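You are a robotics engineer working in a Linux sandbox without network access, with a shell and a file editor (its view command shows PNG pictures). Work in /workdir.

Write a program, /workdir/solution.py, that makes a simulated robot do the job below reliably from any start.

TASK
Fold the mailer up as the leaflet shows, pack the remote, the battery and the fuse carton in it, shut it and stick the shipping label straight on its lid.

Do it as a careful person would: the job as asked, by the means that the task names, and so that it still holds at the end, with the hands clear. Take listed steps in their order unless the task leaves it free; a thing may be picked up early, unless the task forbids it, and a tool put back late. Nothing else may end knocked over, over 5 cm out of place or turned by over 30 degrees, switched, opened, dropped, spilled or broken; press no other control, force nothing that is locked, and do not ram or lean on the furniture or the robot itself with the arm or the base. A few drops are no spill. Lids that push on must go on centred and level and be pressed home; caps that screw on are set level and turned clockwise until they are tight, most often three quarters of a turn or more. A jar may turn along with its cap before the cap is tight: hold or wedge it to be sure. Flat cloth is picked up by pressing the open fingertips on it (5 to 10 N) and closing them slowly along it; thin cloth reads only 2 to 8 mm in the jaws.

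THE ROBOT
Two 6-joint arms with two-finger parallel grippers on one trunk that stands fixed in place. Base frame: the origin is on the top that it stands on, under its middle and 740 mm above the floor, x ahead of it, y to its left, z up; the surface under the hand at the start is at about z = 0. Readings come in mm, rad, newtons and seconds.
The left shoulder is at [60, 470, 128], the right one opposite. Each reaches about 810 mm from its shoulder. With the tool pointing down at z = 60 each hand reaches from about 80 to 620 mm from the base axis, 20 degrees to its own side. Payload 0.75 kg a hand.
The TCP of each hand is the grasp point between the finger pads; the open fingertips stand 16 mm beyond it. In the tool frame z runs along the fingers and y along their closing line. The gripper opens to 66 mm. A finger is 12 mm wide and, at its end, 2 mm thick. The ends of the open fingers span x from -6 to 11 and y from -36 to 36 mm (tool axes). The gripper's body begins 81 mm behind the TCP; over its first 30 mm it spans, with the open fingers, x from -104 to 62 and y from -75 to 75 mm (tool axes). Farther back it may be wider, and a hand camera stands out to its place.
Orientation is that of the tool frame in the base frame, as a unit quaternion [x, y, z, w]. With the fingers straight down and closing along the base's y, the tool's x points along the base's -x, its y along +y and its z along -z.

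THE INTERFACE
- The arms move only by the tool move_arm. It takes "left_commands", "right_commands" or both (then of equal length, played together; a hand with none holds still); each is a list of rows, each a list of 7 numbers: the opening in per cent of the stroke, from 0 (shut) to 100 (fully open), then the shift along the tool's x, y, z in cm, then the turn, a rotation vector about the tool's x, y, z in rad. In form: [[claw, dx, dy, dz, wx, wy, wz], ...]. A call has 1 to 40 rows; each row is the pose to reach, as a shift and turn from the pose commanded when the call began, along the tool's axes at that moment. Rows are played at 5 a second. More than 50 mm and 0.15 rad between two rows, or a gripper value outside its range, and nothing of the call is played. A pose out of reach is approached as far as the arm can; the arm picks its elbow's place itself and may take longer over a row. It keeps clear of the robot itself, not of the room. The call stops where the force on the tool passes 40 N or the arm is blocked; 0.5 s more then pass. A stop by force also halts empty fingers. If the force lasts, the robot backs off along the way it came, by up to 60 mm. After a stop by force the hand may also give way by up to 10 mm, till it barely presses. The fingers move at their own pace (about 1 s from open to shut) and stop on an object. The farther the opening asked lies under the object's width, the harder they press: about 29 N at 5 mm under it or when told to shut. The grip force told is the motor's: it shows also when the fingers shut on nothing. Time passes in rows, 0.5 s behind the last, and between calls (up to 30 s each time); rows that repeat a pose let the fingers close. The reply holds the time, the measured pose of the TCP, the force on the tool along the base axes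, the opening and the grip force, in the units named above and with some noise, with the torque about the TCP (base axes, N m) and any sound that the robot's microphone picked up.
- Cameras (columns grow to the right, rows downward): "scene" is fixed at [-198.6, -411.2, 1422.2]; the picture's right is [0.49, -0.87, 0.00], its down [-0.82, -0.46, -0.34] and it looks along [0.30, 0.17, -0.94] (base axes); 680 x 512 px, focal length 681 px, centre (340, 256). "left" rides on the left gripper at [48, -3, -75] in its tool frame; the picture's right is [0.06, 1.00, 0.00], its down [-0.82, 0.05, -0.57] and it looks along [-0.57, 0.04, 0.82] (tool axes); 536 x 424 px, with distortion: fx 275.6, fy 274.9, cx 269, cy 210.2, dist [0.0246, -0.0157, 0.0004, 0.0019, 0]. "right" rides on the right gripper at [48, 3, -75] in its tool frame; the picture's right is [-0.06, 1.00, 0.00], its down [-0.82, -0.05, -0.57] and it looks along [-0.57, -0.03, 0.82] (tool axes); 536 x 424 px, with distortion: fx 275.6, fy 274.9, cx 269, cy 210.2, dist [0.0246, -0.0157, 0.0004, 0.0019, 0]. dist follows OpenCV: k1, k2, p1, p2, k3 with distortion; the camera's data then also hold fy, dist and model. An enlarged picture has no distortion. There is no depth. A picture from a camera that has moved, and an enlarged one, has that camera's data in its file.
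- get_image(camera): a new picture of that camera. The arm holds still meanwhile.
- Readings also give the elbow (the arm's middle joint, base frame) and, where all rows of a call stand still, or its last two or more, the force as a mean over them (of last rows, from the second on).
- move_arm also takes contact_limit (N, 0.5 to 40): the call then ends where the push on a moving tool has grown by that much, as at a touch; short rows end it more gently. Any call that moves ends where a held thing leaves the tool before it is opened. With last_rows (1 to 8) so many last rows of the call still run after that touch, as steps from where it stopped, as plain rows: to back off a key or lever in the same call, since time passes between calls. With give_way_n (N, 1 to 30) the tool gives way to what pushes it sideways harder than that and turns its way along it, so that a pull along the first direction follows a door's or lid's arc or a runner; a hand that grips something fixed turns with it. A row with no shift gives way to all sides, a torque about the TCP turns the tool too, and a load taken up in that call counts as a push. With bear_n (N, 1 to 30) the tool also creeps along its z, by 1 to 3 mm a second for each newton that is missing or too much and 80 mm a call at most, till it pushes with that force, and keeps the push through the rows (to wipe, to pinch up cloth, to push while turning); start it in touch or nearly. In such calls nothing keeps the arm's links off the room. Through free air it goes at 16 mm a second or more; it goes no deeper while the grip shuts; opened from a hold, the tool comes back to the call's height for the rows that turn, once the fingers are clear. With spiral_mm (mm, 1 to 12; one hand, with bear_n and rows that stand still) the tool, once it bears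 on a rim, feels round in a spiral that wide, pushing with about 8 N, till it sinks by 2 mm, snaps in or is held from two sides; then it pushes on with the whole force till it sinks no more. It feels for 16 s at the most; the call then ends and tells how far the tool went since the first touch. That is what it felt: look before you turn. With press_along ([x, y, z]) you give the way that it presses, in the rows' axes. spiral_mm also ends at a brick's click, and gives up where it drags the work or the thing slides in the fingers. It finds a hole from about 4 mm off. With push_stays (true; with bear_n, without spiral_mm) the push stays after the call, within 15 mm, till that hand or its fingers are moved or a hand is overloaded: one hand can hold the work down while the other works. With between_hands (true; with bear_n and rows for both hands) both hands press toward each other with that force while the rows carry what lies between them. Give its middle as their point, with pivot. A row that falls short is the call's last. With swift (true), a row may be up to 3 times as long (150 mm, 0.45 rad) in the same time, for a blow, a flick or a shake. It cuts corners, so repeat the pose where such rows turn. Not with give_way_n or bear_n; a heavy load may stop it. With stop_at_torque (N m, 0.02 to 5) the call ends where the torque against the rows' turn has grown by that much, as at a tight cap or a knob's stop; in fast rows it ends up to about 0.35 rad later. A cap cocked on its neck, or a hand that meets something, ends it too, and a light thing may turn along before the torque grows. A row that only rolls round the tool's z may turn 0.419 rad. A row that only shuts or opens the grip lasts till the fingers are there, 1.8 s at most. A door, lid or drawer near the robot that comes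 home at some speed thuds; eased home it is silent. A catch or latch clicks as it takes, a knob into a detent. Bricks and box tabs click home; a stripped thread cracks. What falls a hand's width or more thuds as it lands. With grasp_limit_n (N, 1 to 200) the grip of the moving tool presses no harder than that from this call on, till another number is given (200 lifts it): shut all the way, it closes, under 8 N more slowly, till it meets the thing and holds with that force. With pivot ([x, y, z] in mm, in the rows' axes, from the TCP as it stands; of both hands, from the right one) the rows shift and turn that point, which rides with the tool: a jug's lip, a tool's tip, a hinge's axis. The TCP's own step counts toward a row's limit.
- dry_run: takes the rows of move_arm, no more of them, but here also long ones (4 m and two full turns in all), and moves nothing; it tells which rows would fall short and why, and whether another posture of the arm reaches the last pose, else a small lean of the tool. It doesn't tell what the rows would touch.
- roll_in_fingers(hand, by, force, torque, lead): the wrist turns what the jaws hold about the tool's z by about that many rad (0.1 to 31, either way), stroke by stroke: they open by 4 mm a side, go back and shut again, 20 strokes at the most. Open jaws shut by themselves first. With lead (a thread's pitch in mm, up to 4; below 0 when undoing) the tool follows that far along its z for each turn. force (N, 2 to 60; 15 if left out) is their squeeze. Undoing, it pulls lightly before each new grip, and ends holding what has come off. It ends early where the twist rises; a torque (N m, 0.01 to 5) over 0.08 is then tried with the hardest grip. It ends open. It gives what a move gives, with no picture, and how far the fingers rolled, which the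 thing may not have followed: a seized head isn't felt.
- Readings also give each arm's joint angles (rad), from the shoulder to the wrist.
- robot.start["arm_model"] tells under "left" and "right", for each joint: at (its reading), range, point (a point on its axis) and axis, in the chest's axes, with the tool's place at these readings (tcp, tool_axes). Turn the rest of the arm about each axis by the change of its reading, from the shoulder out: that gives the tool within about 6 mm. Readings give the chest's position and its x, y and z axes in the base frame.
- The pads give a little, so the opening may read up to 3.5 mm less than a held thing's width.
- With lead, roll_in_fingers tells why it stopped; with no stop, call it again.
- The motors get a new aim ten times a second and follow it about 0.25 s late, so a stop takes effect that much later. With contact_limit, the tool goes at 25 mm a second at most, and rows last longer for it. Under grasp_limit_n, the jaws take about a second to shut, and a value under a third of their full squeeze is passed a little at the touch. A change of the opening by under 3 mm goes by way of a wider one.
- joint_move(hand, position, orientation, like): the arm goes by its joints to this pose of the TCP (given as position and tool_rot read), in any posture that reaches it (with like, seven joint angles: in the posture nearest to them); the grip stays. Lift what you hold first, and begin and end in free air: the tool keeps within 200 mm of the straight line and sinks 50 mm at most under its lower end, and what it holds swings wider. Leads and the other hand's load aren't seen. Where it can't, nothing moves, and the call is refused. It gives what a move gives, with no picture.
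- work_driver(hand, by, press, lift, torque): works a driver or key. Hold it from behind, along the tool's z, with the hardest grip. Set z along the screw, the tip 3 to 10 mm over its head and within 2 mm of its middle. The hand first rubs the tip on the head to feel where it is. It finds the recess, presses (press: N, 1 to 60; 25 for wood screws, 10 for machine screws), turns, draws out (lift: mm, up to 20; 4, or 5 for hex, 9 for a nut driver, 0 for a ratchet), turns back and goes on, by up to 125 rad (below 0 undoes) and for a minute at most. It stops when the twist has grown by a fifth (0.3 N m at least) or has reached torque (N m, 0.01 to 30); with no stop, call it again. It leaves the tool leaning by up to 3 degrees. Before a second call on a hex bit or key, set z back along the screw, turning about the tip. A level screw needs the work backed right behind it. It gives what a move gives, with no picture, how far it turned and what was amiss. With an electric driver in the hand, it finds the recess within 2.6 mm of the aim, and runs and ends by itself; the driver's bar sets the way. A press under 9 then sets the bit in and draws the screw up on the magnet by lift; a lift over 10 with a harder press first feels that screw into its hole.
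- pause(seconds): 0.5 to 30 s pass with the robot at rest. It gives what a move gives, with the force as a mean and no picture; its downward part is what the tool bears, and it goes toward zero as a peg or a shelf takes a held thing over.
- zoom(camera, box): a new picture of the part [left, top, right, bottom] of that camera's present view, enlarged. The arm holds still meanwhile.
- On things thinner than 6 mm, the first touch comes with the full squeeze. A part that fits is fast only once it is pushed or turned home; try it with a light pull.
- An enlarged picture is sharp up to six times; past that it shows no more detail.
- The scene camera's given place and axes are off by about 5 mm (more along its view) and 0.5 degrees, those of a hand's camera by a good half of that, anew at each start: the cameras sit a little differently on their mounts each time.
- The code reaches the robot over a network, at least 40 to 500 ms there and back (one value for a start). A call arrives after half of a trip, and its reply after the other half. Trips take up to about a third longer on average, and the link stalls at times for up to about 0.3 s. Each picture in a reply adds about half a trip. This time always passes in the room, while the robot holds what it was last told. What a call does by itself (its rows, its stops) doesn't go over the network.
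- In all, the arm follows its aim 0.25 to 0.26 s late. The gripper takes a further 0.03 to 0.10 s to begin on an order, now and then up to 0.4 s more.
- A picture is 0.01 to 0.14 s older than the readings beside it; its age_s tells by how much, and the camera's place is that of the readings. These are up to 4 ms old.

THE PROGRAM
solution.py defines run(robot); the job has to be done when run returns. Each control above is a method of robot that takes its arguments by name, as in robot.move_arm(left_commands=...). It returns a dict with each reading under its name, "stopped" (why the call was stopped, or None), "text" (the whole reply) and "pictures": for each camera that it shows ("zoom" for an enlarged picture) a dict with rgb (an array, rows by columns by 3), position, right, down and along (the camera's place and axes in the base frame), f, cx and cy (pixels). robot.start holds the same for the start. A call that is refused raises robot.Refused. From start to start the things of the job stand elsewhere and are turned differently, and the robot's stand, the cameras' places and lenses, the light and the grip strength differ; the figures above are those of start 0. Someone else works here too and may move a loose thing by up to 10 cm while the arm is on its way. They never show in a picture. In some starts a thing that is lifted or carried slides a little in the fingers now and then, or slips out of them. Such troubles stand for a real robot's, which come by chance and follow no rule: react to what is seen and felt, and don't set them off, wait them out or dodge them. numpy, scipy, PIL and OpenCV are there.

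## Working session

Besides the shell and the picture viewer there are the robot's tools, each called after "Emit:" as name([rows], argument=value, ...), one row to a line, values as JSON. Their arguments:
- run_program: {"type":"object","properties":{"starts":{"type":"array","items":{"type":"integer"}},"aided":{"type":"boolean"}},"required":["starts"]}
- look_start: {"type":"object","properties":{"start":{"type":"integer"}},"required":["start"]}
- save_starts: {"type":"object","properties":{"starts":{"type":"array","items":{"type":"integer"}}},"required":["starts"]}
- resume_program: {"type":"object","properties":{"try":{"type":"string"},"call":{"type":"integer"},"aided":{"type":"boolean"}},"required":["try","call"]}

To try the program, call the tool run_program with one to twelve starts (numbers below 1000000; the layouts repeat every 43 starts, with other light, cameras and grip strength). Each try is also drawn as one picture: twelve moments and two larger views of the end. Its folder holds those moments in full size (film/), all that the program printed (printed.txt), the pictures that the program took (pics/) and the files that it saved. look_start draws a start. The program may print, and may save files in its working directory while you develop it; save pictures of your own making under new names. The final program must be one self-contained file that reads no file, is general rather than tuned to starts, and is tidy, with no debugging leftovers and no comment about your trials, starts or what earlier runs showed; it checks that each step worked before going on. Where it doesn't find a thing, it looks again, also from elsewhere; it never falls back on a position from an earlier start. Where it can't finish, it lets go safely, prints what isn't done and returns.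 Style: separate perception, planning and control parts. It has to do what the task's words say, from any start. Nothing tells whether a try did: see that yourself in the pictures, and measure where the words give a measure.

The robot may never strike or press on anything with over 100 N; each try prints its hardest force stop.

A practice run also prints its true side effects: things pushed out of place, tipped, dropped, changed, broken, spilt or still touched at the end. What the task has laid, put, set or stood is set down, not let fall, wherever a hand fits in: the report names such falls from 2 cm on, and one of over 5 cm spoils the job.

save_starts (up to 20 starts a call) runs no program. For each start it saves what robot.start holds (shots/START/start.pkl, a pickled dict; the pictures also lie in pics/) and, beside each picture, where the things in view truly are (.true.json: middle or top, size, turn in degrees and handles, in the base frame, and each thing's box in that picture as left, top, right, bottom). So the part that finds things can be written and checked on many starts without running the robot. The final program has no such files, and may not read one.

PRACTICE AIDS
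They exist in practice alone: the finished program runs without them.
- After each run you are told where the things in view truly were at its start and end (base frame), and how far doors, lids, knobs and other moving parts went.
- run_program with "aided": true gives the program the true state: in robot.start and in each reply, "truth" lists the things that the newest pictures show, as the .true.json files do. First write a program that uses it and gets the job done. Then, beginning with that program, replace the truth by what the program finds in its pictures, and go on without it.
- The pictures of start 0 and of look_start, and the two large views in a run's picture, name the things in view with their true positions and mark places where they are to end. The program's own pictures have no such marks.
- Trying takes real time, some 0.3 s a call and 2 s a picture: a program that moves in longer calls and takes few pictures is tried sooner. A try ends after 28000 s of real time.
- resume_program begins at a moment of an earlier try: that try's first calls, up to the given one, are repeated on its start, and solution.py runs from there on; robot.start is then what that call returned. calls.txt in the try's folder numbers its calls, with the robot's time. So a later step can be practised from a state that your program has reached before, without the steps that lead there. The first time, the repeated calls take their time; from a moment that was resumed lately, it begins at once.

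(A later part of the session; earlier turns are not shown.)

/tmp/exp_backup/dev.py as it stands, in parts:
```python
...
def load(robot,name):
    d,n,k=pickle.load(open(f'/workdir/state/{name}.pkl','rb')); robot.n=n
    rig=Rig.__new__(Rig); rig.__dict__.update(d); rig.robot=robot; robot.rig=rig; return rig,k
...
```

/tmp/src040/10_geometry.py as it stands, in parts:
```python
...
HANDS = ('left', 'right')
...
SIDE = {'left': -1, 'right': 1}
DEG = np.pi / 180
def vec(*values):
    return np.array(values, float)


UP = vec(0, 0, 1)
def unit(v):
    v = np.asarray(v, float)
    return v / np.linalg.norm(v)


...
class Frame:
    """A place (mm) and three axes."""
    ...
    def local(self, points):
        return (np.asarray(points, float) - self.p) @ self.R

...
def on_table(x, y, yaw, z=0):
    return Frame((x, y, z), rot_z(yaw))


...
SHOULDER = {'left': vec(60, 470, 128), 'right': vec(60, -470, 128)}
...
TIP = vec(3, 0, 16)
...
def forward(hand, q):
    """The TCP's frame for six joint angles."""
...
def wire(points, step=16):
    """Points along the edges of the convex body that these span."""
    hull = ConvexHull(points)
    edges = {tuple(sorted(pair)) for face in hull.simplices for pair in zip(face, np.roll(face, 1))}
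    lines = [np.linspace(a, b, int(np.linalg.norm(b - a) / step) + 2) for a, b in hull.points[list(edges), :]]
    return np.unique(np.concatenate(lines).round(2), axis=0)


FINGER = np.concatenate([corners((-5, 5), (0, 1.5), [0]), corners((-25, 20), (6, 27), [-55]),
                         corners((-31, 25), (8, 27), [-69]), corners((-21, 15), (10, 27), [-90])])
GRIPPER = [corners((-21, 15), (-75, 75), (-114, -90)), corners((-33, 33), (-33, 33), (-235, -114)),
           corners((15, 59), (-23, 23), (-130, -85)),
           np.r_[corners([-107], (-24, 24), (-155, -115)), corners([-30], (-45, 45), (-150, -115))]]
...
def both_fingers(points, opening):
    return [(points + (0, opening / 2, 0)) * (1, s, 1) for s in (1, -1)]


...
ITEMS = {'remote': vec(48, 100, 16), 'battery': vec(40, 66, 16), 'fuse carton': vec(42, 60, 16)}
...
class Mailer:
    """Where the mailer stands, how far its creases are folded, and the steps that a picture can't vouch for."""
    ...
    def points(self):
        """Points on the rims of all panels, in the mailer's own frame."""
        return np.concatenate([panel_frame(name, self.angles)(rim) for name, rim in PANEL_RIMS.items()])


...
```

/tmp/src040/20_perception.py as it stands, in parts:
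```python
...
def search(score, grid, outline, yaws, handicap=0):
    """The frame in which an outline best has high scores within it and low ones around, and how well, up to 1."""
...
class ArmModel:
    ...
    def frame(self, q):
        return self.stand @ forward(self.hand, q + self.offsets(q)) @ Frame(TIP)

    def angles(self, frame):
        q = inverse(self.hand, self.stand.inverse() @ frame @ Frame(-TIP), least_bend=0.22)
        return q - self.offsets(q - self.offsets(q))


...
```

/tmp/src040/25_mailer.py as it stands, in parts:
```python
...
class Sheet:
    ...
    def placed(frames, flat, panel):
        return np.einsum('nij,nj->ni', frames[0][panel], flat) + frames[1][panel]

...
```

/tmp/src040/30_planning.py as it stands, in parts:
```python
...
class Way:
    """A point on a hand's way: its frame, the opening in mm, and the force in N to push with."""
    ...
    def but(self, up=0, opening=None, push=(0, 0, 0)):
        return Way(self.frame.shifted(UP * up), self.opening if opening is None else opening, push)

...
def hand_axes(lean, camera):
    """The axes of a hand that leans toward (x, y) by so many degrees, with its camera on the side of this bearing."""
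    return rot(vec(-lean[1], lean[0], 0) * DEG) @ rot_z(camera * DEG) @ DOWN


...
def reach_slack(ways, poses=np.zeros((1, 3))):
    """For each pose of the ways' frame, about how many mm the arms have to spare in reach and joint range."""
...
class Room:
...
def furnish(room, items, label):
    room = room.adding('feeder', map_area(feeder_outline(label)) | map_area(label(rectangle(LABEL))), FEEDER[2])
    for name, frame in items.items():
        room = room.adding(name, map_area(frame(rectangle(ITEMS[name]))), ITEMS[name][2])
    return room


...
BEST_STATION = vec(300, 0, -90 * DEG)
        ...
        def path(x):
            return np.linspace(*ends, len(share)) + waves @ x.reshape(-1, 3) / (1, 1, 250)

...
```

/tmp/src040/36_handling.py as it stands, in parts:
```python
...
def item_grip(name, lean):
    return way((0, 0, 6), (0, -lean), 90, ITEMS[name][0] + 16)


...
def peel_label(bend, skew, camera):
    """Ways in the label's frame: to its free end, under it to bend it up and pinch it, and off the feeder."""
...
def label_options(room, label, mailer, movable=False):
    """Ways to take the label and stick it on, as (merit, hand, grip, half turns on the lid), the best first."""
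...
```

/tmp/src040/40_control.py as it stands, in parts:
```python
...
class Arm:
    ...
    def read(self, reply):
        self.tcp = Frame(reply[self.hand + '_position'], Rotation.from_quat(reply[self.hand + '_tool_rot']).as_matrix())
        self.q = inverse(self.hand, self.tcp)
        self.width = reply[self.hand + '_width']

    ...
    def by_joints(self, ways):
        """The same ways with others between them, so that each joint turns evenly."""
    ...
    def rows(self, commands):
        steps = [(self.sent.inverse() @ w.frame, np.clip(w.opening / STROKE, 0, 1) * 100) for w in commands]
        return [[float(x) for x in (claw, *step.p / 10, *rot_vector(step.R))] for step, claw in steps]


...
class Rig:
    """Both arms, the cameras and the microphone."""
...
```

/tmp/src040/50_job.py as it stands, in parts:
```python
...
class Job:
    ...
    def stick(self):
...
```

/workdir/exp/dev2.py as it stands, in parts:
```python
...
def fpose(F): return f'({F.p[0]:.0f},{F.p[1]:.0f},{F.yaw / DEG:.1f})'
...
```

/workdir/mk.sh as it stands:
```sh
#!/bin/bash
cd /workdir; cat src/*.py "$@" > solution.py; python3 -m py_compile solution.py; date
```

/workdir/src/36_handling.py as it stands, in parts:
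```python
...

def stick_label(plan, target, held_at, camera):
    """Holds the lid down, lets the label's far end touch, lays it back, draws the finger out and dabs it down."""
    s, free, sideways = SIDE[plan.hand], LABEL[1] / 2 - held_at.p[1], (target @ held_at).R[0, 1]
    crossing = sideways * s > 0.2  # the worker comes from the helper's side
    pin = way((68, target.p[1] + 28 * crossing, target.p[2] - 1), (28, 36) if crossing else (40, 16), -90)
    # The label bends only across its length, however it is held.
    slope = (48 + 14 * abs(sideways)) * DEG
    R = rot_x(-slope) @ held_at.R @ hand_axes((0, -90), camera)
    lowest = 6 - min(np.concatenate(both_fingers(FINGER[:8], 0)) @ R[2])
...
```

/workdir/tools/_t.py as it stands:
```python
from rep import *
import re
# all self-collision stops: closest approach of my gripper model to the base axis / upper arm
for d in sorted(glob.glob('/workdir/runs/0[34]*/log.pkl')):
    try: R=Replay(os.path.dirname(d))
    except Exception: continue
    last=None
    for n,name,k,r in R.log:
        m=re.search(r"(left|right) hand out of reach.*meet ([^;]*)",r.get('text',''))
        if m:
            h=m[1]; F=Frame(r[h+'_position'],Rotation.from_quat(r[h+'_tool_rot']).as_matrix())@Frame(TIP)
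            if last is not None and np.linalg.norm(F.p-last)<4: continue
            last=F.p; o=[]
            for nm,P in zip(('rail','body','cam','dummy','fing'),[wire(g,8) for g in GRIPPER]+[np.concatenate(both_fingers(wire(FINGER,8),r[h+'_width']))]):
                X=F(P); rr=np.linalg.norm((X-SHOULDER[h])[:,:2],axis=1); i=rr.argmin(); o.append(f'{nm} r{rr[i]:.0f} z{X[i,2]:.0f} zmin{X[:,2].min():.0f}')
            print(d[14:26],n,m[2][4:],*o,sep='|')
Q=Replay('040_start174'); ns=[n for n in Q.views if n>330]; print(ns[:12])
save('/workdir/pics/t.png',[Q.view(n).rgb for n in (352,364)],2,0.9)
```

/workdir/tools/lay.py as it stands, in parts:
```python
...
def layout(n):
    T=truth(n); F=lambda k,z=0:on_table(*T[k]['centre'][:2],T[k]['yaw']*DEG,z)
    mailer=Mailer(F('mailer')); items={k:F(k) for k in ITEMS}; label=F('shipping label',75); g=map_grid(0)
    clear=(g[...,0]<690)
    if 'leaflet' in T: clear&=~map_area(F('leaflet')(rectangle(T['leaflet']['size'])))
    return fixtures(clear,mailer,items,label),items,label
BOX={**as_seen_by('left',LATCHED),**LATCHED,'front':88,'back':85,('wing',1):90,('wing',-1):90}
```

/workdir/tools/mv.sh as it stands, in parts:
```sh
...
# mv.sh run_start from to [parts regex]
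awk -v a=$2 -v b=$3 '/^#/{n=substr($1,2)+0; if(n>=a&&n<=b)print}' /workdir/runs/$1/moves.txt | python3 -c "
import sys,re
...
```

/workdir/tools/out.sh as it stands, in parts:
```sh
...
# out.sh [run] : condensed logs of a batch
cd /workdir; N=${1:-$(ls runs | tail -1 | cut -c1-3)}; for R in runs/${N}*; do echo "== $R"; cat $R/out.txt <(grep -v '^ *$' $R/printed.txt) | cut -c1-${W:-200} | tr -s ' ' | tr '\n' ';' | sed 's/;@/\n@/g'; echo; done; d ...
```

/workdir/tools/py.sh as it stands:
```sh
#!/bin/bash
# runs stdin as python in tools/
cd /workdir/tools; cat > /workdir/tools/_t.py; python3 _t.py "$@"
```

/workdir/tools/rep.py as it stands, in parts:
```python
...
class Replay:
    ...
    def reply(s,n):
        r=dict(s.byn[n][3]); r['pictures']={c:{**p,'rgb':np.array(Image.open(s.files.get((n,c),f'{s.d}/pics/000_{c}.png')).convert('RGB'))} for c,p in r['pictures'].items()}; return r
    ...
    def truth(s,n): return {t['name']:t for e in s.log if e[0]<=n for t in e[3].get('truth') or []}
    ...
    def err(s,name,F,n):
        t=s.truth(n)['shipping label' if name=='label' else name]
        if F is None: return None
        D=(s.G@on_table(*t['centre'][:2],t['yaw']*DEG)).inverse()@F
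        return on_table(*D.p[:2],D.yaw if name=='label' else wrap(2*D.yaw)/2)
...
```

```bash
cd /workdir; cat tools/rep.py | head -50; cat tools/mont.py; ls runs/040_start189/pics | grep png | tail -5; ls runs/040_start189/film; tools/py.sh <<'E'
from rep import *
R=Replay('040_start189')
for n in range(338,354):
    r=R.reply(n)
    for t in r.get('truth') or []:
        if t['name']=='shipping label': print(n,{k:v for k,v in t.items() if k not in('name','box','boxes')})
E
```

```text
"""offline replay helpers"""
import sys,os,pickle,glob,json,time,types,numpy as np
from PIL import Image
sol=types.ModuleType('sol'); sys.modules['sol']=sol
exec(compile(''.join(open(f).read() for f in sorted(glob.glob('/workdir/src/*.py'))),'/workdir/solution.py','exec'),sol.__dict__)
globals().update({k:v for k,v in sol.__dict__.items() if not k.startswith('__')})
np.set_printoptions(precision=1,suppress=True,linewidth=200)
def short(n): return n[0].upper() if isinstance(n, str) else ''.join(w[0] for w in n[0].split()) + ('R' if n[1] > 0 else 'L')
def fmt(A, lim=2.5): return ' '.join(f'{short(n)}{a:.0f}' for n, a in A.items() if abs(a) > lim)
def fpose(F): return f'({F.p[0]:.0f},{F.p[1]:.0f},{F.yaw / DEG:.1f})' if F else 'NONE'
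class Replay:
    class Refused(Exception): pass
    def __init__(s,d):
        s.d=d if '/' in d else '/workdir/runs/'+d; s.log,s.data,s.G=pickle.load(open(s.d+'/log.pkl','rb')); s.i=0; s.byn={e[0]:e for e in s.log}
        s.files={}
        for c in('left','right','zoom'):
            ns=[e[0] for e in s.log[1:] if c in e[3]['pictures']]; fs=sorted(glob.glob(f'{s.d}/pics/*_{c}.png'),key=lambda f:int(os.path.basename(f).split('_')[0]))
            s.files.update({(n,c):f for n,f in zip(ns[::-1],fs[::-1])})
        s.views={e[1]:e for e in s.data if e[0]=='view'}
    @property
    def start(s): return s.reply(0)
    def reply(s,n):
        r=dict(s.byn[n][3]); r['pictures']={c:{**p,'rgb':np.array(Image.open(s.files.get((n,c),f'{s.d}/pics/000_{c}.png')).convert('RGB'))} for c,p in r['pictures'].items()}; return r
    def next(s,name):
        s.i+=1; assert s.log[s.i][1]==name,(s.i,name,s.log[s.i][1]); return s.reply(s.log[s.i][0])
    def move_arm(s,**k): return s.next('move_arm')
    def get_image(s,**k): return s.next('get_image')
    def zoom(s,**k): return s.next('zoom')
    def truth(s,n): return {t['name']:t for e in s.log if e[0]<=n for t in e[3].get('truth') or []}
    def view(s,n):
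        _,_,hand,frame,q,mount,width,_=s.views[n]; v=View(s.reply(n)['pictures'][hand],frame); v.hand,v.q,v.n,v.grip=hand,q,n,frame@mount.inverse()
        for f in both_fingers(FINGER,width): v.hide(v.grip(f))
        return v
    def err(s,name,F,n):
        t=s.truth(n)['shipping label' if name=='label' else name]
        if F is None: return None
        D=(s.G@on_table(*t['centre'][:2],t['yaw']*DEG)).inverse()@F
        return on_table(*D.p[:2],D.yaw if name=='label' else wrap(2*D.yaw)/2)
def save(name,tiles,cols,scale=1):
    tiles=[np.clip(t,0,255).astype('u1') for t in tiles]; tiles+=[0*tiles[0]]*(-len(tiles)%cols)
    im=np.vstack([np.hstack(tiles[i:i+cols]) for i in range(0,len(tiles),cols)])
    Image.fromarray(cv2.resize(im,None,fx=scale,fy=scale,interpolation=cv2.INTER_AREA if scale<1 else cv2.INTER_CUBIC)).save(name)

_d=open('/workdir/exp/dev2.py').read(); exec(_d[_d.index('TRUE_NAMES = '):_d.index('def short')]+_d[_d.index('def true_angles'):_d.index('class Spy')])
def true_mailer(R,n):
    T={t['name']:t for k in (n-1,n) for t in R.byn[k][3].get('truth') or []}; A=true_angles(T); F=true_pose(T,A); return (R.G@F if F and R.G else None),A
#!/usr/bin/env python3
"""mont.py out cols scale files..."""
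import sys, os
from PIL import Image, ImageDraw
out,cols,sc=sys.argv[1],int(sys.argv[2]),float(sys.argv[3]); fs=sys.argv[4:]
ims=[Image.open(f).convert('RGB') for f in fs]
w=int(max(i.width for i in ims)*sc); h=int(max(i.height for i in ims)*sc)
M=Image.new('RGB',(w*cols,h*((len(ims)+cols-1)//cols)))
for k,(f,i) in enumerate(zip(fs,ims)):
    i=i.resize((int(i.width*sc),int(i.height*sc)),Image.LANCZOS)
    g=float(os.environ.get('G',1))
    if g!=1: i=i.point(lambda v:int(255*(v/255)**g))
    ImageDraw.Draw(i).text((3,3),os.path.basename(f)[:-4],fill=(255,255,0))
    M.paste(i,(w*(k%cols),h*(k//cols)))
M.save(out)
377_right.png
380_right.png
388_left.png
403_left.png
404_right.png
00_0s.png
01_31s.png
02_68s.png
03_98s.png
04_131s.png
05_196s.png
06_247s.png
07_349s.png
08_436s.png
09_547s.png
10_753s.png
11_825s.png
338 {'centre': [270.0, -471.0, 191.0], 'size': [58.0, 80.0, 0.0], 'yaw': -67.0, 'tilt': 54, 'foot_top_z': [159.0, 223.0]}
339 {'centre': [310.0, 21.0, 166.0], 'size': [58.0, 80.0, 0.0], 'yaw': -26.0, 'tilt': 73, 'foot_top_z': [128.0, 204.0]}
340 {'centre': [310.0, 21.0, 166.0], 'size': [58.0, 80.0, 0.0], 'yaw': -26.0, 'tilt': 73, 'foot_top_z': [128.0, 204.0]}
341 {'centre': [324.0, 15.0, 190.0], 'size': [58.0, 80.0, 0.0], 'yaw': -92.0, 'tilt': 64, 'foot_top_z': [154.0, 227.0]}
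342 {'centre': [325.0, 14.0, 161.0], 'size': [58.0, 80.0, 0.0], 'yaw': -92.0, 'tilt': 64, 'foot_top_z': [125.0, 198.0]}
343 {'centre': [325.0, 13.0, 160.0], 'size': [58.0, 80.0, 0.0], 'yaw': -92.0, 'tilt': 64, 'foot_top_z': [124.0, 196.0]}
344 {'centre': [325.0, 14.0, 160.0], 'size': [58.0, 80.0, 0.0], 'yaw': -92.0, 'tilt': 64, 'foot_top_z': [124.0, 196.0]}
345 {'centre': [319.0, 15.0, 119.0], 'size': [58.0, 80.0, 0.0], 'yaw': -92.0, 'tilt': 64, 'foot_top_z': [83.0, 156.0]}
346 {'centre': [317.0, 16.0, 92.0], 'size': [58.0, 80.0, 0.0], 'yaw': -92.0, 'tilt': 24, 'foot_top_z': [73.0, 110.0]}
347 {'centre': [259.0, 19.0, 105.0], 'size': [58.0, 80.0, 0.0], 'yaw': -93.0, 'tilt': 59, 'foot_top_z': [71.0, 140.0]}
348 {'centre': [310.0, 21.0, 122.0], 'size': [58.0, 80.0, 0.0], 'yaw': -143.0, 'tilt': 110, 'foot_top_z': [82.0, 162.0]}
349 {'centre': [317.0, 33.0, 101.0], 'size': [58.0, 80.0, 0.0], 'yaw': -128.0, 'tilt': 117, 'foot_top_z': [71.0, 131.0]}
350 {'centre': [282.0, 24.0, 91.0], 'size': [58.0, 80.0, 0.0], 'yaw': -109.0, 'tilt': 112, 'foot_top_z': [71.0, 112.0]}
351 {'centre': [247.0, 41.0, 88.0], 'size': [58.0, 80.0, 0.0], 'yaw': -97.0, 'tilt': 110, 'foot_top_z': [68.0, 108.0]}
352 {'centre': [247.0, 16.0, 86.0], 'size': [58.0, 80.0, 0.0], 'yaw': -98.0, 'tilt': 110, 'foot_top_z': [61.0, 112.0]}
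353 {'centre': [332.0, -181.0, 256.0], 'size': [58.0, 80.0, 0.0], 'yaw': -35.0, 'tilt': 88, 'foot_top_z': [227.0, 286.0]}
```

```bash
cd /workdir; grep -n "FEEDER\|^LABEL\|^FINGER\|^GRIPPER" src/10_geometry.py; sed -n '/^FINGER =/,/^def both/p' src/10_geometry.py | head -20; tools/py.sh <<'E'
from rep import *
import re
for d in sorted(glob.glob('/workdir/runs/0[34][09]_start*')):
    if not os.path.exists(d+'/out.txt') or '030' in d: continue
    o=open(d+'/out.txt').read()
    m=re.search(r'@(\d+) stick[\s\S]*label \((.*)\)\n[\s\S]*@(\d+) inspect',o)
    if not m: continue
    R=Replay(d); ns=[int(l.split()[0][1:]) for l in open(d+'/moves.txt') if 'stick_label' in l]
    s=''
    for n in ns[4:6]+ns[-1:]:
        t=R.truth(n)['shipping label']; s+=f" {t['centre']} {t['yaw']:.0f} t{t['tilt']} {t['foot_top_z']}".replace('.0','')
    print(d[-12:],m[2],s)
E
```

```text
135:FINGER = np.concatenate([corners((-5, 5), (0, 1.5), [0]), corners((-25, 20), (6, 27), [-55]),
137:GRIPPER = [corners((-21, 15), (-75, 75), (-114, -90)), corners((-33, 33), (-33, 33), (-235, -114)),
140:FINGER_WIRE, GRIPPER_WIRE = wire(FINGER, 25), np.concatenate([wire(part, 40) for part in GRIPPER])
149:LABEL, FEEDER = vec(58, 80, 0), vec(120, 118, 75)
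150:FEEDER_LIP = -16.5  # along the label's y; beyond it the label hangs free
158:    return label(rectangle(FEEDER) + (0, FEEDER_LIP + FEEDER[1] / 2, 0))
FINGER = np.concatenate([corners((-5, 5), (0, 1.5), [0]), corners((-25, 20), (6, 27), [-55]),
                         corners((-31, 25), (8, 27), [-69]), corners((-21, 15), (10, 27), [-90])])
GRIPPER = [corners((-21, 15), (-75, 75), (-114, -90)), corners((-33, 33), (-33, 33), (-235, -114)),
           corners((15, 59), (-23, 23), (-130, -85)),
           np.r_[corners([-107], (-24, 24), (-155, -115)), corners([-30], (-45, 45), (-150, -115))]]
FINGER_WIRE, GRIPPER_WIRE = wire(FINGER, 25), np.concatenate([wire(part, 40) for part in GRIPPER])


def both_fingers(points, opening):
040_start177 -152, ('left', (55, -25, 0), 0)  [305, -141, 82] -148 t2 [71, 93] [302, -136, 72] -148 t2 [70, 74] [302, -136, 72] -148 t2 [70, 74]
040_start183 3, ('right', (50, -65, 0), 1)  [281, 14, 87] 88 t16 [70, 104] [288, 14, 72] 88 t0 [70, 73] [288, 14, 72] 88 t2 [70, 73]
040_start188 5, ('right', (52, -45, 0), 1)  [239, 39, 83] 72 t0 [71, 96] [247, 37, 71] 72 t2 [70, 73] [247, 37, 71] 72 t2 [70, 73]
040_start189 6, ('right', (50, 65, 180), 0)  [317, 16, 92] -92 t24 [73, 110] [259, 19, 105] -93 t59 [71, 140] [332, -181, 256] -35 t88 [227, 286]
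040_start190 14, ('right', (60, 0, 0), 0)  [333, 45, 82] -84 t3 [71, 92] [329, 45, 72] -84 t3 [70, 74] [329, 45, 72] -84 t2 [70, 74]
040_start212 4, ('right', (55, 25, 0), 0)  [298, 58, 83] -98 t4 [72, 94] [293, 59, 72] -98 t2 [70, 74] [293, 59, 72] -98 t2 [70, 74]
```

```bash
cd /workdir; cut -c1-230 runs/040_start172/out.txt | tail -14; cut -c1-200 runs/040_start185/out.txt | sed -n '/pack$/,$p' | sed -n '8,16p'; sed -n '143,158p' src/10_geometry.py; cat tools/lay.py; python3 tools/mont.py /tmp/a.png 2 1 runs/040_start172/film/11_*.png runs/040_start185/film/11_*.png; python3 -c "
from PIL import Image; print(Image.open('/tmp/a.png').size)"
```

```text
  label fit (-2,2,-2.4)
  #418 saw label err(0,0,-0.3)
  label (-7, ('right', (50, -65, 0), 1))
   >> 420 ["right hand out of reach, approached as far as the arm can: row 3 (row 3: the arm would meet the robot's body; short by 13.0 mm and 0.0 rad)"]
   >> 421 ["right hand out of reach, approached as far as the arm can: row 1 (row 1: the arm would meet the robot's body; short by 27.0 mm and 0.0 rad)"]
   >> 422 ["right hand out of reach, approached as far as the arm can: row 1 (row 1: the arm would meet the robot's body; short by 9.0 mm and 0.0 rad)"]
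   >> 423 ["stopped in row 1 (right hand): the arm was blocked (arm near the robot's body); the commanded pose is now the measured one"]
  label fit (-2,2,-2.4)
  #429 saw label err(0,0,-0.3)
  label (-7, ('right', (50, -65, 0), 1))
   >> 431 ["right hand out of reach, approached as far as the arm can: row 3 (row 3: the arm would meet the robot's body; short by 13.0 mm and 0.0 rad)"]
   >> 432 ["right hand out of reach, approached as far as the arm can: row 1 (row 1: the arm would meet the robot's body; short by 28.0 mm and 0.0 rad)"]
  GET CLEAR None
END 1001s real 1952s F86 B85 L97 T82 oR90 rR94 iR85 beR90 feR90 wR89 oL90 rL80 iL99 beL90 feL90 wL95 | rem[-50   6  11] 1 t0 bat[58  4 11] -178 t0 fus[ 6  5 11] -180 t0 shi[498 -47  75] -15 t0
  in box remote (-48,6,-176.7)
  #277 saw battery err(1,-1,0.2)
  #279 saw battery err(2,-1,-0.1)
  nudge battery -111
   >> 280 ["left hand out of reach, approached as far as the arm can: row 3 (row 3: the arm would meet the robot's body; short by 7.0 mm and 0.035 rad)"]
   >> 281 ["left hand out of reach, approached as far as the arm can: row 1 (row 1: the arm would meet the robot's body; short by 8.0 mm and 0.052 rad)"]
   >> 282 ["left hand out of reach, approached as far as the arm can: row 1 (row 1: the arm would meet the robot's body; short by 13.0 mm and 0.07 rad)"]
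  #285 saw battery err(1,-1,0.0)
  #287 saw battery err(2,-2,0.0)
def both_fingers(points, opening):
    return [(points + (0, opening / 2, 0)) * (1, s, 1) for s in (1, -1)]


# ---- The loose things. An item's frame lies on the table, with x along its short side.
ITEMS = {'remote': vec(48, 100, 16), 'battery': vec(40, 66, 16), 'fuse carton': vec(42, 60, 16)}
LABEL, FEEDER = vec(58, 80, 0), vec(120, 118, 75)
FEEDER_LIP = -16.5  # along the label's y; beyond it the label hangs free


def rectangle(size, z=0):
    return np.array([(x * size[0] / 2, y * size[1] / 2, z) for x, y in ((-1, -1), (1, -1), (1, 1), (-1, 1))])


def feeder_outline(label):
    return label(rectangle(FEEDER) + (0, FEEDER_LIP + FEEDER[1] / 2, 0))
from rep import *
from layouts import truth
def layout(n):
    T=truth(n); F=lambda k,z=0:on_table(*T[k]['centre'][:2],T[k]['yaw']*DEG,z)
    mailer=Mailer(F('mailer')); items={k:F(k) for k in ITEMS}; label=F('shipping label',75); g=map_grid(0)
    clear=(g[...,0]<690)
    if 'leaflet' in T: clear&=~map_area(F('leaflet')(rectangle(T['leaflet']['size'])))
    return fixtures(clear,mailer,items,label),items,label
BOX={**as_seen_by('left',LATCHED),**LATCHED,'front':88,'back':85,('wing',1):90,('wing',-1):90}
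(1280, 400)
```

View /tmp/a.png

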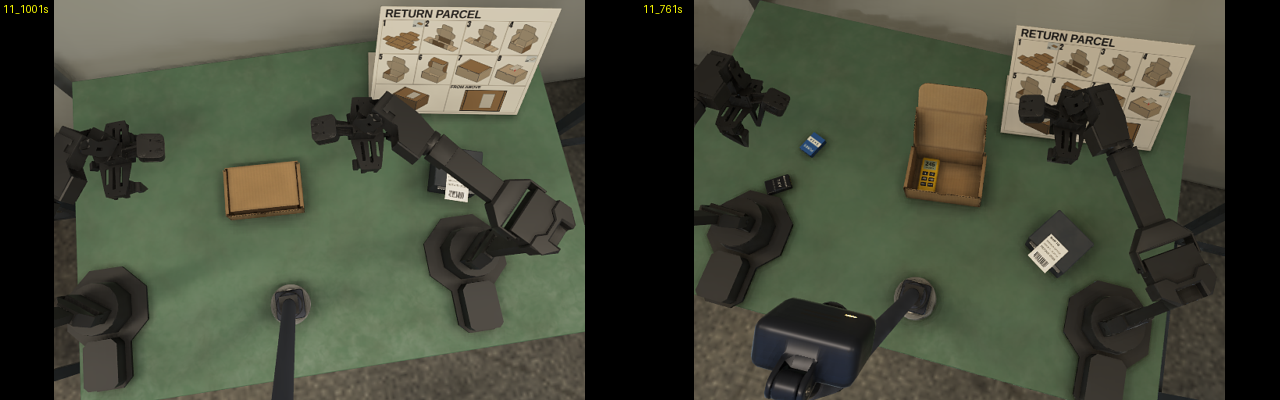

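```bash
cd /workdir; tools/py.sh <<'E'
from lay import *
for n in range(43):
    T=truth(n); L=on_table(*T['shipping label']['centre'][:2],T['shipping label']['yaw']*DEG,75)
    h=min(HANDS,key=lambda h:np.linalg.norm(L.p-SHOULDER[h])); s=L.local(SHOULDER[h])[:2]
    rs=[(round(min(np.linalg.norm((vec(*T[k]['centre'])-SHOULDER[h])[:2]) for h in HANDS)),k[0]) for k in ITEMS]
    print(n,h[0],'sh in label',s.round(),min(rs), end=' | ' if n%2==0 else '\n')
E
grep -n "BASES\|^SHOULDER\|^TIP\|^MAST\|WRIST_TO" src/10_geometry.py | head
```

```text
0 r sh in label [  54. -162.] (263, 'b') | 1 r sh in label [  78. -367.] (250, 'b')
2 r sh in label [-115. -129.] (230, 'r') | 3 r sh in label [ 113. -132.] (221, 'f')
4 r sh in label [ 107. -247.] (174, 'f') | 5 l sh in label [  27. -197.] (177, 'b')
6 r sh in label [  44. -368.] (193, 'f') | 7 r sh in label [201.  58.] (230, 'b')
8 r sh in label [  98. -208.] (242, 'b') | 9 r sh in label [ 199. -254.] (191, 'b')
10 r sh in label [ -26. -303.] (259, 'f') | 11 r sh in label [  97. -183.] (182, 'b')
12 r sh in label [ 139. -128.] (176, 'b') | 13 r sh in label [220.   4.] (138, 'b')
14 r sh in label [  88. -296.] (210, 'b') | 15 r sh in label [  36. -216.] (253, 'b')
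16 r sh in label [ 106. -127.] (141, 'f') | 17 r sh in label [ -80. -168.] (199, 'b')
18 r sh in label [ 234. -248.] (279, 'r') | 19 r sh in label [ -18. -256.] (274, 'r')
20 r sh in label [ -41. -283.] (161, 'r') | 21 r sh in label [ 172. -202.] (162, 'b')
22 r sh in label [  35. -239.] (215, 'f') | 23 r sh in label [168. -89.] (287, 'b')
24 r sh in label [ 145. -151.] (230, 'b') | 25 r sh in label [ 300. -159.] (214, 'b')
26 r sh in label [ 120. -116.] (150, 'r') | 27 r sh in label [  72. -181.] (239, 'f')
28 r sh in label [ 227. -204.] (173, 'f') | 29 r sh in label [ 250. -112.] (247, 'f')
30 r sh in label [ 142. -282.] (342, 'r') | 31 r sh in label [ 153. -334.] (186, 'r')
32 r sh in label [ 113. -205.] (182, 'b') | 33 r sh in label [  10. -196.] (338, 'f')
34 r sh in label [ 353. -226.] (147, 'b') | 35 r sh in label [   2. -334.] (309, 'b')
36 r sh in label [ 218. -171.] (339, 'f') | 37 l sh in label [ 157. -220.] (243, 'f')
38 r sh in label [  37. -269.] (207, 'f') | 39 r sh in label [ 227. -112.] (186, 'f')
40 r sh in label [268. -57.] (155, 'b') | 41 r sh in label [ 136. -105.] (230, 'b')
42 r sh in label [  88. -190.] (198, 'f') | 95:SHOULDER = {'left': vec(60, 470, 128), 'right': vec(60, -470, 128)}
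96:BASES, MAST = list(SHOULDER.values()), np.zeros(3)
97:UPPER_ARM, CRANK, FOREARM, WRIST_TO_TCP = 305.9, 0.1959, 300.0, 199.7
98:TIP = vec(3, 0, 16)
108:    return Frame(wrist + R[:, 2] * WRIST_TO_TCP, R)
113:    x, y, z = np.moveaxis(tcp.p - tcp.R[..., 2] * WRIST_TO_TCP - SHOULDER[hand], -1, 0)
```

```bash
cd /workdir; cat > exp/guard.py <<'E'

import pickle, time
def run(robot):
    rig = Rig(robot); rng = np.random.default_rng(1); out = []; t0 = time.time()
    while len(out) < 500 and time.time() - t0 < 420:
        hand = HANDS[int(rng.random() < 0.75)]; arm = rig[hand]
        az = rng.uniform(-20, 70) * DEG * SIDE[hand]; o = vec(np.cos(az), np.sin(az), 0)
        if rng.random() < 0.5: z, lean = 6, rng.uniform(0, 50)
        else: z, lean = rng.uniform(60, 140), rng.uniform(0, 85)
        b = rng.uniform(0, 6.283); R = hand_axes((lean * np.cos(b), lean * np.sin(b)), rng.uniform(-180, 180)); w = rng.choice([0, 30, 56, 66])
        ways = [Way(Frame(SHOULDER[hand] * (1, 1, 0) + o * r + UP * z, R), w) for r in np.arange(330, 60, -10)]
        ways = [x for x in ways]
        rr = [np.linalg.norm((x.points() - SHOULDER[hand])[x.points()[:, 2] < 400, :2], axis=1).min() for x in ways]
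        ways = [x for x, r in zip(ways, np.minimum.accumulate(rr)) if 70 < r < 170]
        if len(ways) < 8 or reach_slack({hand: ways})[0] < 0: continue
        route = arm.by_joints([ways[0].but(100), ways[0]])[-38:] + [ways[-1]]
        cmds = [Way(x.frame @ Frame(-TIP), w) for x in route]
        try: r = robot.dry_run(**{hand + '_commands': arm.rows(cmds)})
        except robot.Refused as e: r = {'text': 'REFUSED ' + str(e)}
        out.append((hand, ways[0].frame.p, ways[-1].frame.p, R, w, len(cmds), r['text']))
        if len(out) == 1: print(list(r), r['text'][:300])
    pickle.dump(out, open('guard.pkl', 'wb')); print(len(out), time.time() - t0)
E
./mk.sh exp/guard.py
```

```text
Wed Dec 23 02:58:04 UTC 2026
```

Emit:
run_program(starts=[0], aided=true)

```text
start 0: the program ran to its end; ended at 177 s after 500 calls; force stops 0; side effects: none; picture: runs/041_start0/film.png
truly, at the start (base frame, mm): mailer middle [290.0, -92.0, 2.0], turned 45.0 degrees; remote middle [264.0, 201.0, 8.0], turned -106.0 degrees; mailer inside top [287.0, -89.0, 3.0], turned 45.0 degrees; battery middle [27.0, 209.0, 8.0], turned 26.0 degrees; fuse carton middle [316.0, 294.0, 8.0], turned 125.0 degrees; shipping label middle [231.0, -466.0, 75.0], turned -107.0 degrees; mailer right back ear middle [309.0, 60.0, 2.0], turned to 0.0 degrees (shut 90.0, open 0.0); mailer right lid wing middle [236.0, 121.0, 2.0], turned to 0.0 degrees (shut 90.0, open 0.0); mailer right wall top middle [411.0, 31.0, 2.0], turned to 0.0 degrees (shut 90.0, open 0.0); mailer right inner wall middle [438.0, 59.0, 2.0], turned to 0.0 degrees (shut 90.0, open 0.0); mailer right outer wall middle [384.0, 4.0, 2.0], turned to -0.0 degrees (shut 90.0, open 0.0); mailer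 front wall middle [357.0, -158.0, 2.0], turned to 0.0 degrees (shut 90.0, open 0.0); mailer right front ear middle [441.0, -71.0, 2.0], turned to -0.0 degrees (shut 90.0, open 0.0); mailer back wall middle [223.0, -25.0, 2.0], turned to -0.0 degrees (shut 90.0, open 0.0); mailer left front ear middle [271.0, -244.0, 2.0], turned to -0.0 degrees (shut 90.0, open 0.0); mailer lid middle [156.0, 40.0, 2.0], turned to -0.0 degrees (shut 90.0, open 0.0)
truly, at the end (base frame, mm): mailer middle [290.0, -92.0, 2.0], turned 45.0 degrees; remote middle [264.0, 201.0, 8.0], turned -106.0 degrees; mailer inside top [287.0, -89.0, 3.0], turned 45.0 degrees; battery middle [27.0, 209.0, 8.0], turned 26.0 degrees; fuse carton middle [316.0, 294.0, 8.0], turned 125.0 degrees; shipping label middle [231.0, -466.0, 75.0], turned -107.0 degrees; mailer right back ear middle [309.0, 60.0, 2.0], turned to 0.0 degrees (shut 90.0, open 0.0); mailer right lid wing middle [236.0, 121.0, 2.0], turned to 0.0 degrees (shut 90.0, open 0.0); mailer right wall top middle [411.0, 31.0, 2.0], turned to 0.0 degrees (shut 90.0, open 0.0); mailer right inner wall middle [438.0, 59.0, 2.0], turned to 0.0 degrees (shut 90.0, open 0.0); mailer right outer wall middle [384.0, 4.0, 2.0], turned to -0.0 degrees (shut 90.0, open 0.0); mailer front wall middle [357.0, -158.0, 2.0], turned to 0.0 degrees (shut 90.0, open 0.0); mailer right front ear middle [441.0, -71.0, 2.0], turned to -0.0 degrees (shut 90.0, open 0.0); mailer back wall middle [223.0, -25.0, 2.0], turned to -0.0 degrees (shut 90.0, open 0.0); mailer left front ear middle [271.0, -244.0, 2.0], turned to -0.0 degrees (shut 90.0, open 0.0); mailer lid middle [156.0, 40.0, 2.0], turned to -0.0 degrees (shut 90.0, open 0.0)
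truly, parts that move: mailer right back ear turns from 90 (shut) to 0 (open) degrees: 0 at the start, 0 to 0 on the way, 0 at the end; mailer right lid wing turns from 90 (shut) to 0 (open) degrees: 0 at the start, 0 to 0 on the way, 0 at the end; mailer right wall top turns from 90 (shut) to 0 (open) degrees: 0 at the start, 0 to 0 on the way, 0 at the end; mailer right inner wall turns from 90 (shut) to 0 (open) degrees: 0 at the start, 0 to 0 on the way, 0 at the end; mailer right outer wall turns from 90 (shut) to 0 (open) degrees: -0 at the start, -0 to -0 on the way, -0 at the end; mailer front wall turns from 90 (shut) to 0 (open) degrees: 0 at the start, 0 to 0 on the way, 0 at the end; mailer right front ear turns from 90 (shut) to 0 (open) degrees: -0 at the start, -0 to -0 on the way, -0 at the end; mailer back wall turns from 90 (shut) to 0 (open) degrees: -0 at the start, -0 to -0 on the way, -0 at the end
['stopped', 'text', 'right hand would fall short', 'truth', 'pictures'] right hand would fall short: row 18 (row 18: the arm would meet the robot's body; short by 42.0 mm and 0.0 rad; no clear posture reaches the last pose from here)
500 312.96341919898987
```

```bash
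cd /workdir; cat > tools/guard.py <<'E'
from rep import *
import re
D=[]; other=[]
for hand,a,b,R,w,n,t in pickle.load(open('/workdir/runs/041_start0/guard.pkl','rb')):
    m=re.search(r"short: row (\d+) \(row \d+: the arm would meet the robot's body; short by ([\d.]+) mm and ([\d.]+) rad",t)
    if not m or int(m[1])!=n: other.append(t[:110]); continue
    D.append((hand,Way(Frame(b+unit(a-b)*float(m[2]),R),w),float(m[2]),np.linalg.norm(a-b)))
E
tools/py.sh <<'E'
from guard import *
print(len(D),len(other),Counter(re.sub(r'[\d.]+','N',o) for o in other).most_common(4))
names=['finger','rail','body','cam','dummy']
rows=[]
for hand,w,s,L in D:
    parts=[np.concatenate(both_fingers(wire(FINGER,8),w.opening))]+[wire(p,8) for p in GRIPPER]
    best=min((np.linalg.norm((w.frame(p)-SHOULDER[hand])[:,:2],axis=1).min(),i,np.linalg.norm((w.frame(p)-SHOULDER[hand])[:,:2],axis=1).argmin()) for i,p in enumerate(parts))
    rows.append((best[0],best[1],w.frame(parts[best[1]])[best[2],2]))
rows=np.array(rows)
for i,n in enumerate(names):
    for z0,z1 in ((0,30),(30,70),(70,110),(110,150),(150,190),(190,230),(230,280),(280,400)):
        r=rows[(rows[:,1]==i)&(rows[:,2]>=z0)&(rows[:,2]<z1),0]
        if len(r): print(n,z0,len(r),np.percentile(r,[0,25,50,75,100]).round())
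print(sorted({round(L-s) for _,_,s,L in D})[:40])
E
```

```text
261 239 [('every row is in reach', 152), ('right hand would fall short: row N, N, N, N, N, N, N (row N: joint N at its end (N is at the shoulder)', 8), ('right hand would fall short: row N, N, N, N, N (row N: joint N at its end (N is at the shoulder); short ', 6), ('right hand would fall short: row N, N, N, N, N, N, N, N, N (row N: joint N at its end (N is at the s', 6)]
finger 0 30 [ 92. 111. 117. 123. 132.]
finger 30 7 [108. 109. 114. 116. 119.]
finger 70 15 [ 86. 109. 112. 114. 117.]
finger 110 4 [ 86. 103. 109. 110. 112.]
rail 30 2 [113. 114. 115. 116. 117.]
rail 70 64 [ 91. 102. 107. 110. 121.]
rail 110 39 [ 77.  96. 105. 110. 136.]
rail 150 7 [ 76.  82.  86.  96. 119.]
rail 190 1 [82. 82. 82. 82. 82.]
body 70 1 [89. 89. 89. 89. 89.]
body 110 1 [97. 97. 97. 97. 97.]
body 150 1 [91. 91. 91. 91. 91.]
body 190 13 [ 75.  82.  87. 101. 111.]
cam 30 2 [105. 107. 108. 110. 112.]
cam 70 29 [ 75.  82.  89. 106. 119.]
cam 110 13 [ 86.  92.  93. 103. 111.]
cam 150 8 [ 78.  84.  99. 113. 116.]
cam 190 1 [83. 83. 83. 83. 83.]
dummy 70 8 [ 90. 106. 106. 108. 111.]
dummy 110 10 [ 79.  88.  94. 102. 112.]
dummy 150 5 [ 85.  94.  98. 101. 102.]
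[30, 34, 37, 40, 41, 43, 44, 45, 46, 47, 48, 49, 50, 51, 52, 53, 54, 55, 56, 57, 58, 59, 60, 61, 62, 63, 64, 65, 66, 67, 68, 69, 70, 71, 72, 73, 74, 75, 76, 77]
```

```bash
cd /workdir; sed -n '/@.* stick/,$p' runs/040_start172/moves.txt | cut -c1-170 | head -16; tools/py.sh <<'E'
from lay import *
R=Replay('040_start172')
fixed,items,label=layout(0); print(fpose(label))
for e in R.log:
    if e[0]>345 and e[0]<362 and e[1]=='move_arm':
        r=e[3]; tcp=Frame(r['right_position'],Rotation.from_quat(r['right_tool_rot']).as_matrix()); w=Way(tcp@Frame(TIP),r['right_width'])
        parts=[np.concatenate(both_fingers(wire(FINGER,8),w.opening))]+[wire(p,8) for p in GRIPPER]
        print(e[0],label.local(w.frame.p),np.round(r['right_joint angles'],2),[(round(np.linalg.norm((w.frame(p)-SHOULDER['right'])[:,:2],axis=1).min())) for p in parts], 'REF' if 'reach' in r['text'] else '')
shut=Mailer(on_table(*BEST_STATION),{**BOX,'back':90,'lid':90,'tuck':90})
print([(round(o[0]),*o[1:]) for o in label_options(furnish(fixed,{},label),label,shut)][:8])
E
```

```text
@346 stick
#347 795s look_closely:1983 r[519 62 218] e[0.3 -0.7 -2. ] F[-1 5 2] w66 | [298, 30, 2] -92 t0 F87 B85 L97 oL90 rL80 iL99 beL90 feL90 wL95
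#348 797s look_closely:1984 r[515 -31 184] e[0.1 0.4 -1. ] F[1 4 2] w66 | [298, 30, 2] -92 t0 F87 B85 L97 oL90 rL80 iL99 beL90 feL90 wL95
  label fit (-2,1,-2.4)
  #349 saw label err(1,0,-0.3)
  label (-7, ('right', (50, -65, 0), 1))
#350 803s peel:2196 r[481 -72 180] e[0.6 0.4 -2.1] F[-2 1 1] w60 | [298, 30, 2] -92 t0 F87 B85 L97 T82 oL90 rL80 iL99 beL90 feL90 wL95
   >> 351 ["right hand out of reach, approached as far as the arm can: row 3 (row 3: the arm would meet the robot's body; short by 12.0 mm and 0.0 rad)"]
   >> 352 ["right hand out of reach, approached as far as the arm can: row 1 (row 1: the arm would meet the robot's body; short by 26.0 mm and 0.0 rad)"]
#352 805s peel:2197 r[481 -72 119] e[0. 0. 0.] F[-1 1 3] w60 | [298, 30, 2] -92 t0 F87 B85 L97 T82 oL90 rL80 iL99 beL90 feL90 wL95
#353 807s let_go:1839 l[-233 14 251] e[-0.2 -0.1 0. ] F[1 1 0] w65 r[480 -71 169] e[-1.8 0.3 -1.1] F[-1 0 -4] w66 | [298, 30, 2] -92 t0 F87 B85 L97 T82 oL90 rL80 iL99 beL
#354 809s withdraw:1989 r[454 56 219] e[-0.5 -1.5 -1.4] F[3 -4 -1] w66 | [298, 30, 2] -92 t0 F87 B85 L97 oL90 rL80 iL99 beL90 feL90 wL95
#355 814s go_home:1902 l[-231 15 250] e[-0.8 -0.2 0.3] F[-1 -4 -4] w65 r[230 14 249] e[-0.2 -1.4 -0.9] F[-4 5 4] w66 | [298, 30, 2] -92 t0 B85 L97 oR90 rR94 iR85 beR90 wR
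#356 817s look_closely:1983 r[524 60 217] e[-0.5 -2.1 -2.8] F[1 5 2] w66 | [298, 30, 2] -92 t0 F87 B85 L97 oL90 rL80 iL99 beL90 feL90 wL95
#357 819s look_closely:1984 r[519 -35 194] e[-0.2 -2.2 -1.1] F[1 3 2] w66 | [298, 30, 2] -92 t0 F87 B85 L97 T82 oL90 rL80 iL99 beL90 feL90 wL95
  label fit (-1,1,-2.3)
(231,-466,-107.0)
347 [-10.  108.3 144.7] [-0.1 -0.3  0.   1.9  0.1  1.5 -2.2] [209, 203, 223, 265, 201] 
348 [  8.3  17.4 110.5] [-0.1 -0.6  0.   2.2  0.1  1.5 -2.2] [116, 111, 128, 172, 114] 
350 [ -5.  -42.9  94.6] [ 1.  -0.1  0.   2.3 -0.5  2.   0.2] [106, 139, 156, 121, 191] 
351 [ -4.6 -45.2  34.4] [ 1.   0.1  0.   2.4 -0.5  1.8  0.4] [105, 139, 155, 120, 191] REF
352 [ -4.4 -45.3  34. ] [ 1.   0.1  0.   2.4 -0.5  1.8  0.4] [104, 139, 155, 120, 191] REF
353 [ -6.8 -43.3  83.4] [ 1.  -0.1  0.   2.4 -0.5  1.9  0.3] [106, 141, 157, 121, 193] 
354 [-62.7  79.1 132.5] [ 0.7  0.1  0.   1.9 -0.8  2.  -0.1] [231, 244, 264, 238, 303] 
355 [-280.2  -17.9  179.3] [ 0.8 -0.1  0.   1.6  0.2  1.5 -0.8] [295, 285, 275, 283, 331] 
356 [ -4.5 108.2 143.9] [-0.1 -0.3  0.   1.9  0.1  1.5 -2.2] [208, 202, 222, 264, 198] 
357 [ 12.8  14.4 120.4] [-0.1 -0.6  0.   2.2  0.1  1.6 -2.2] [112, 108, 125, 169, 109] 
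359 [ -4.7 -51.8  99.4] [ 1.1 -0.1  0.   2.4 -0.5  2.   0.5] [103, 139, 153, 115, 190] 
360 [ -5.  -55.6  41.4] [ 1.1  0.1  0.   2.4 -0.5  1.8  0.7] [100, 140, 153, 115, 190] REF
361 [ -4.8 -55.8  41.2] [ 1.1  0.1  0.   2.4 -0.5  1.8  0.7] [100, 140, 153, 115, 190] REF
[(1, 'right', (50, -65, 0), 1), (-3, 'right', (35, -65, 0), 1), (-7, 'right', (35, -65, 180), 1), (-8, 'right', (50, -65, 180), 1), (-25, 'right', (52, -45, 0), 1), (-26, 'right', (70, -25, 0), 0), (-28, 'right', (70, -25, 0), 1), (-30, 'right', (52, -45, 180), 1)]
```

```bash
cd /workdir; cat >> tools/rep.py <<'E'
def ck(run,n=None):
    ns=sorted(int(os.path.basename(f)[:-4]) for f in glob.glob(f'/workdir/runs/{run}/ck/[0-9]*.pkl'))
    return pickle.load(open(f'/workdir/runs/{run}/ck/{n or ns[-1]}.pkl','rb'))[0]
E
tools/py.sh <<'E'
from lay import *
fixed,items,label=layout(0)
w=peel_label(50,-65,0)[0][1].placed(label); g=item_grip('battery',19).placed(layout(13)[1]['battery'])
for d in sorted(glob.glob('/workdir/runs/0[34][089]_start*/ck')):
    run=d.split('/')[-2]
    try: A=ck(run)['rig']['arms']
    except Exception as e: continue
    o=[]
    for h,x in (('right',w),('left',g)):
        F=forward(h,A[h].model.angles(x.frame))@Frame(TIP); o.append((F.p-x.frame.p).round())
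    print(run[-8:],*o,end='; ')
E
sed -n '/^class ArmModel/,/^def wire/p' src/10_geometry.py src/20_perception.py | head -50
```

```text
_start53 [-4. -4.  5.] [5. 1. 3.]; _start55 [ 0.  2. -3.] [ 4. -2.  4.]; _start57 [-2.  0. -3.] [-5. -0. -0.]; _start60 [-3.  3. -2.] [-7. 10. -3.]; _start82 [ 5. -0.  8.] [ 1.  3. -0.]; _start90 [-4. -1. -3.] [ 3. -5.  5.]; start125 [ 4. -2.  5.] [0. 3. 1.]; start133 [-2.  0. -4.] [ 3. -4.  4.]; _start48 [-11.  -3.   2.] [-4. -2.  2.]; _start59 [-4. -5.  2.] [6. 1. 4.]; _start89 [-9. -1. -2.] [-0.  8. -1.]; _start99 [ 5.  2. -9.] [ 9. -2.  4.]; start172 [-9. -0. -9.] [12.  4.  5.]; start174 [ 3. -1.  4.] [-1.  8. -0.]; start177 [-11.  -4.   2.] [-6. -2.  2.]; start183 [ 3. -0.  3.] [ 2. -0.  2.]; start185 [ 6.  2. -8.] [10.  1.  3.]; start188 [-3. -4.  1.] [6. 2. 4.]; start189 [-2.  3. -4.] [-7. 10. -3.]; start190 [10.  1.  7.] [1. 3. 0.]; start198 [-9.  0. -8.] [5. 4. 2.]; start205 [-0. -0. -1.] [-2. -7.  4.]; start209 [-11.  -1.  -2.] [-10.   4.  -2.]; start212 [-1.  2.  1.] [-9. -5. -1.]; class ArmModel:
    """Where a hand truly is for the angles that its motors read."""
    SPREAD = vec(15, 15, 15, 50, 40, 50, 6, 6, 6, 5, 5, 3, 5, 5, 5, 5)

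    def __init__(self, hand, errors=np.zeros(16)):
        self.hand, self.errors = hand, errors
        tilt = rot(vec(*errors[9:11], 0) / 1000)
        self.stand = Frame(errors[6:9] + SHOULDER[hand] - tilt @ SHOULDER[hand], tilt)
        self.camera_turn = Frame(R=rot(errors[13:16] / 1000))

    def offsets(self, q):
        out = UPPER_ARM * np.sin(q[1] + CRANK) + FOREARM * np.sin(q[1] + q[2])
        sag = vec(0, self.errors[11] * (out - 400) / 100, 0, 0, self.errors[12] * np.sin(q[1] + q[2] + q[4]), 0)
        return (self.errors[:6] + sag) / 1000

    def frame(self, q):
        return self.stand @ forward(self.hand, q + self.offsets(q)) @ Frame(TIP)

    def angles(self, frame):
        q = inverse(self.hand, self.stand.inverse() @ frame @ Frame(-TIP), least_bend=0.22)
        return q - self.offsets(q - self.offsets(q))


def fit_arms(rounds, mounts):
    """Both arms' errors, and the mailer's shift in the last round, that explain where the cameras were found to be."""
    def unpack(x):
        shifts = [on_table(dx, dy, turn / 1000) for dx, dy, turn in x[32:].reshape(-1, 3)]
        return {'left': ArmModel('left', x[:16]), 'right': ArmModel('right', x[16:32])}, shifts

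    def misfit(x):
        models, shifts = unpack(x)
        rows = [x / np.r_[ArmModel.SPREAD, ArmModel.SPREAD, [25] * 3 * len(rounds)]]
        for sightings, shift in zip(rounds, shifts):
            for hand, q, found, weights in sightings:
                expected, found = models[hand].frame(q) @ models[hand].camera_turn @ mounts[hand], shift @ found
                rows.append(weights @ np.r_[expected.p - found.p, 300 * cv2.Rodrigues(expected.R @ found.R.T)[0].ravel()])
        return np.concatenate(rows)

    fit = least_squares(misfit, np.zeros(32 + 3 * len(rounds)), max_nfev=6, x_scale=100)
    models, shifts = unpack(least_squares(misfit, fit.x, loss='soft_l1', f_scale=3, max_nfev=4).x)
    return models, shifts[-1]
```

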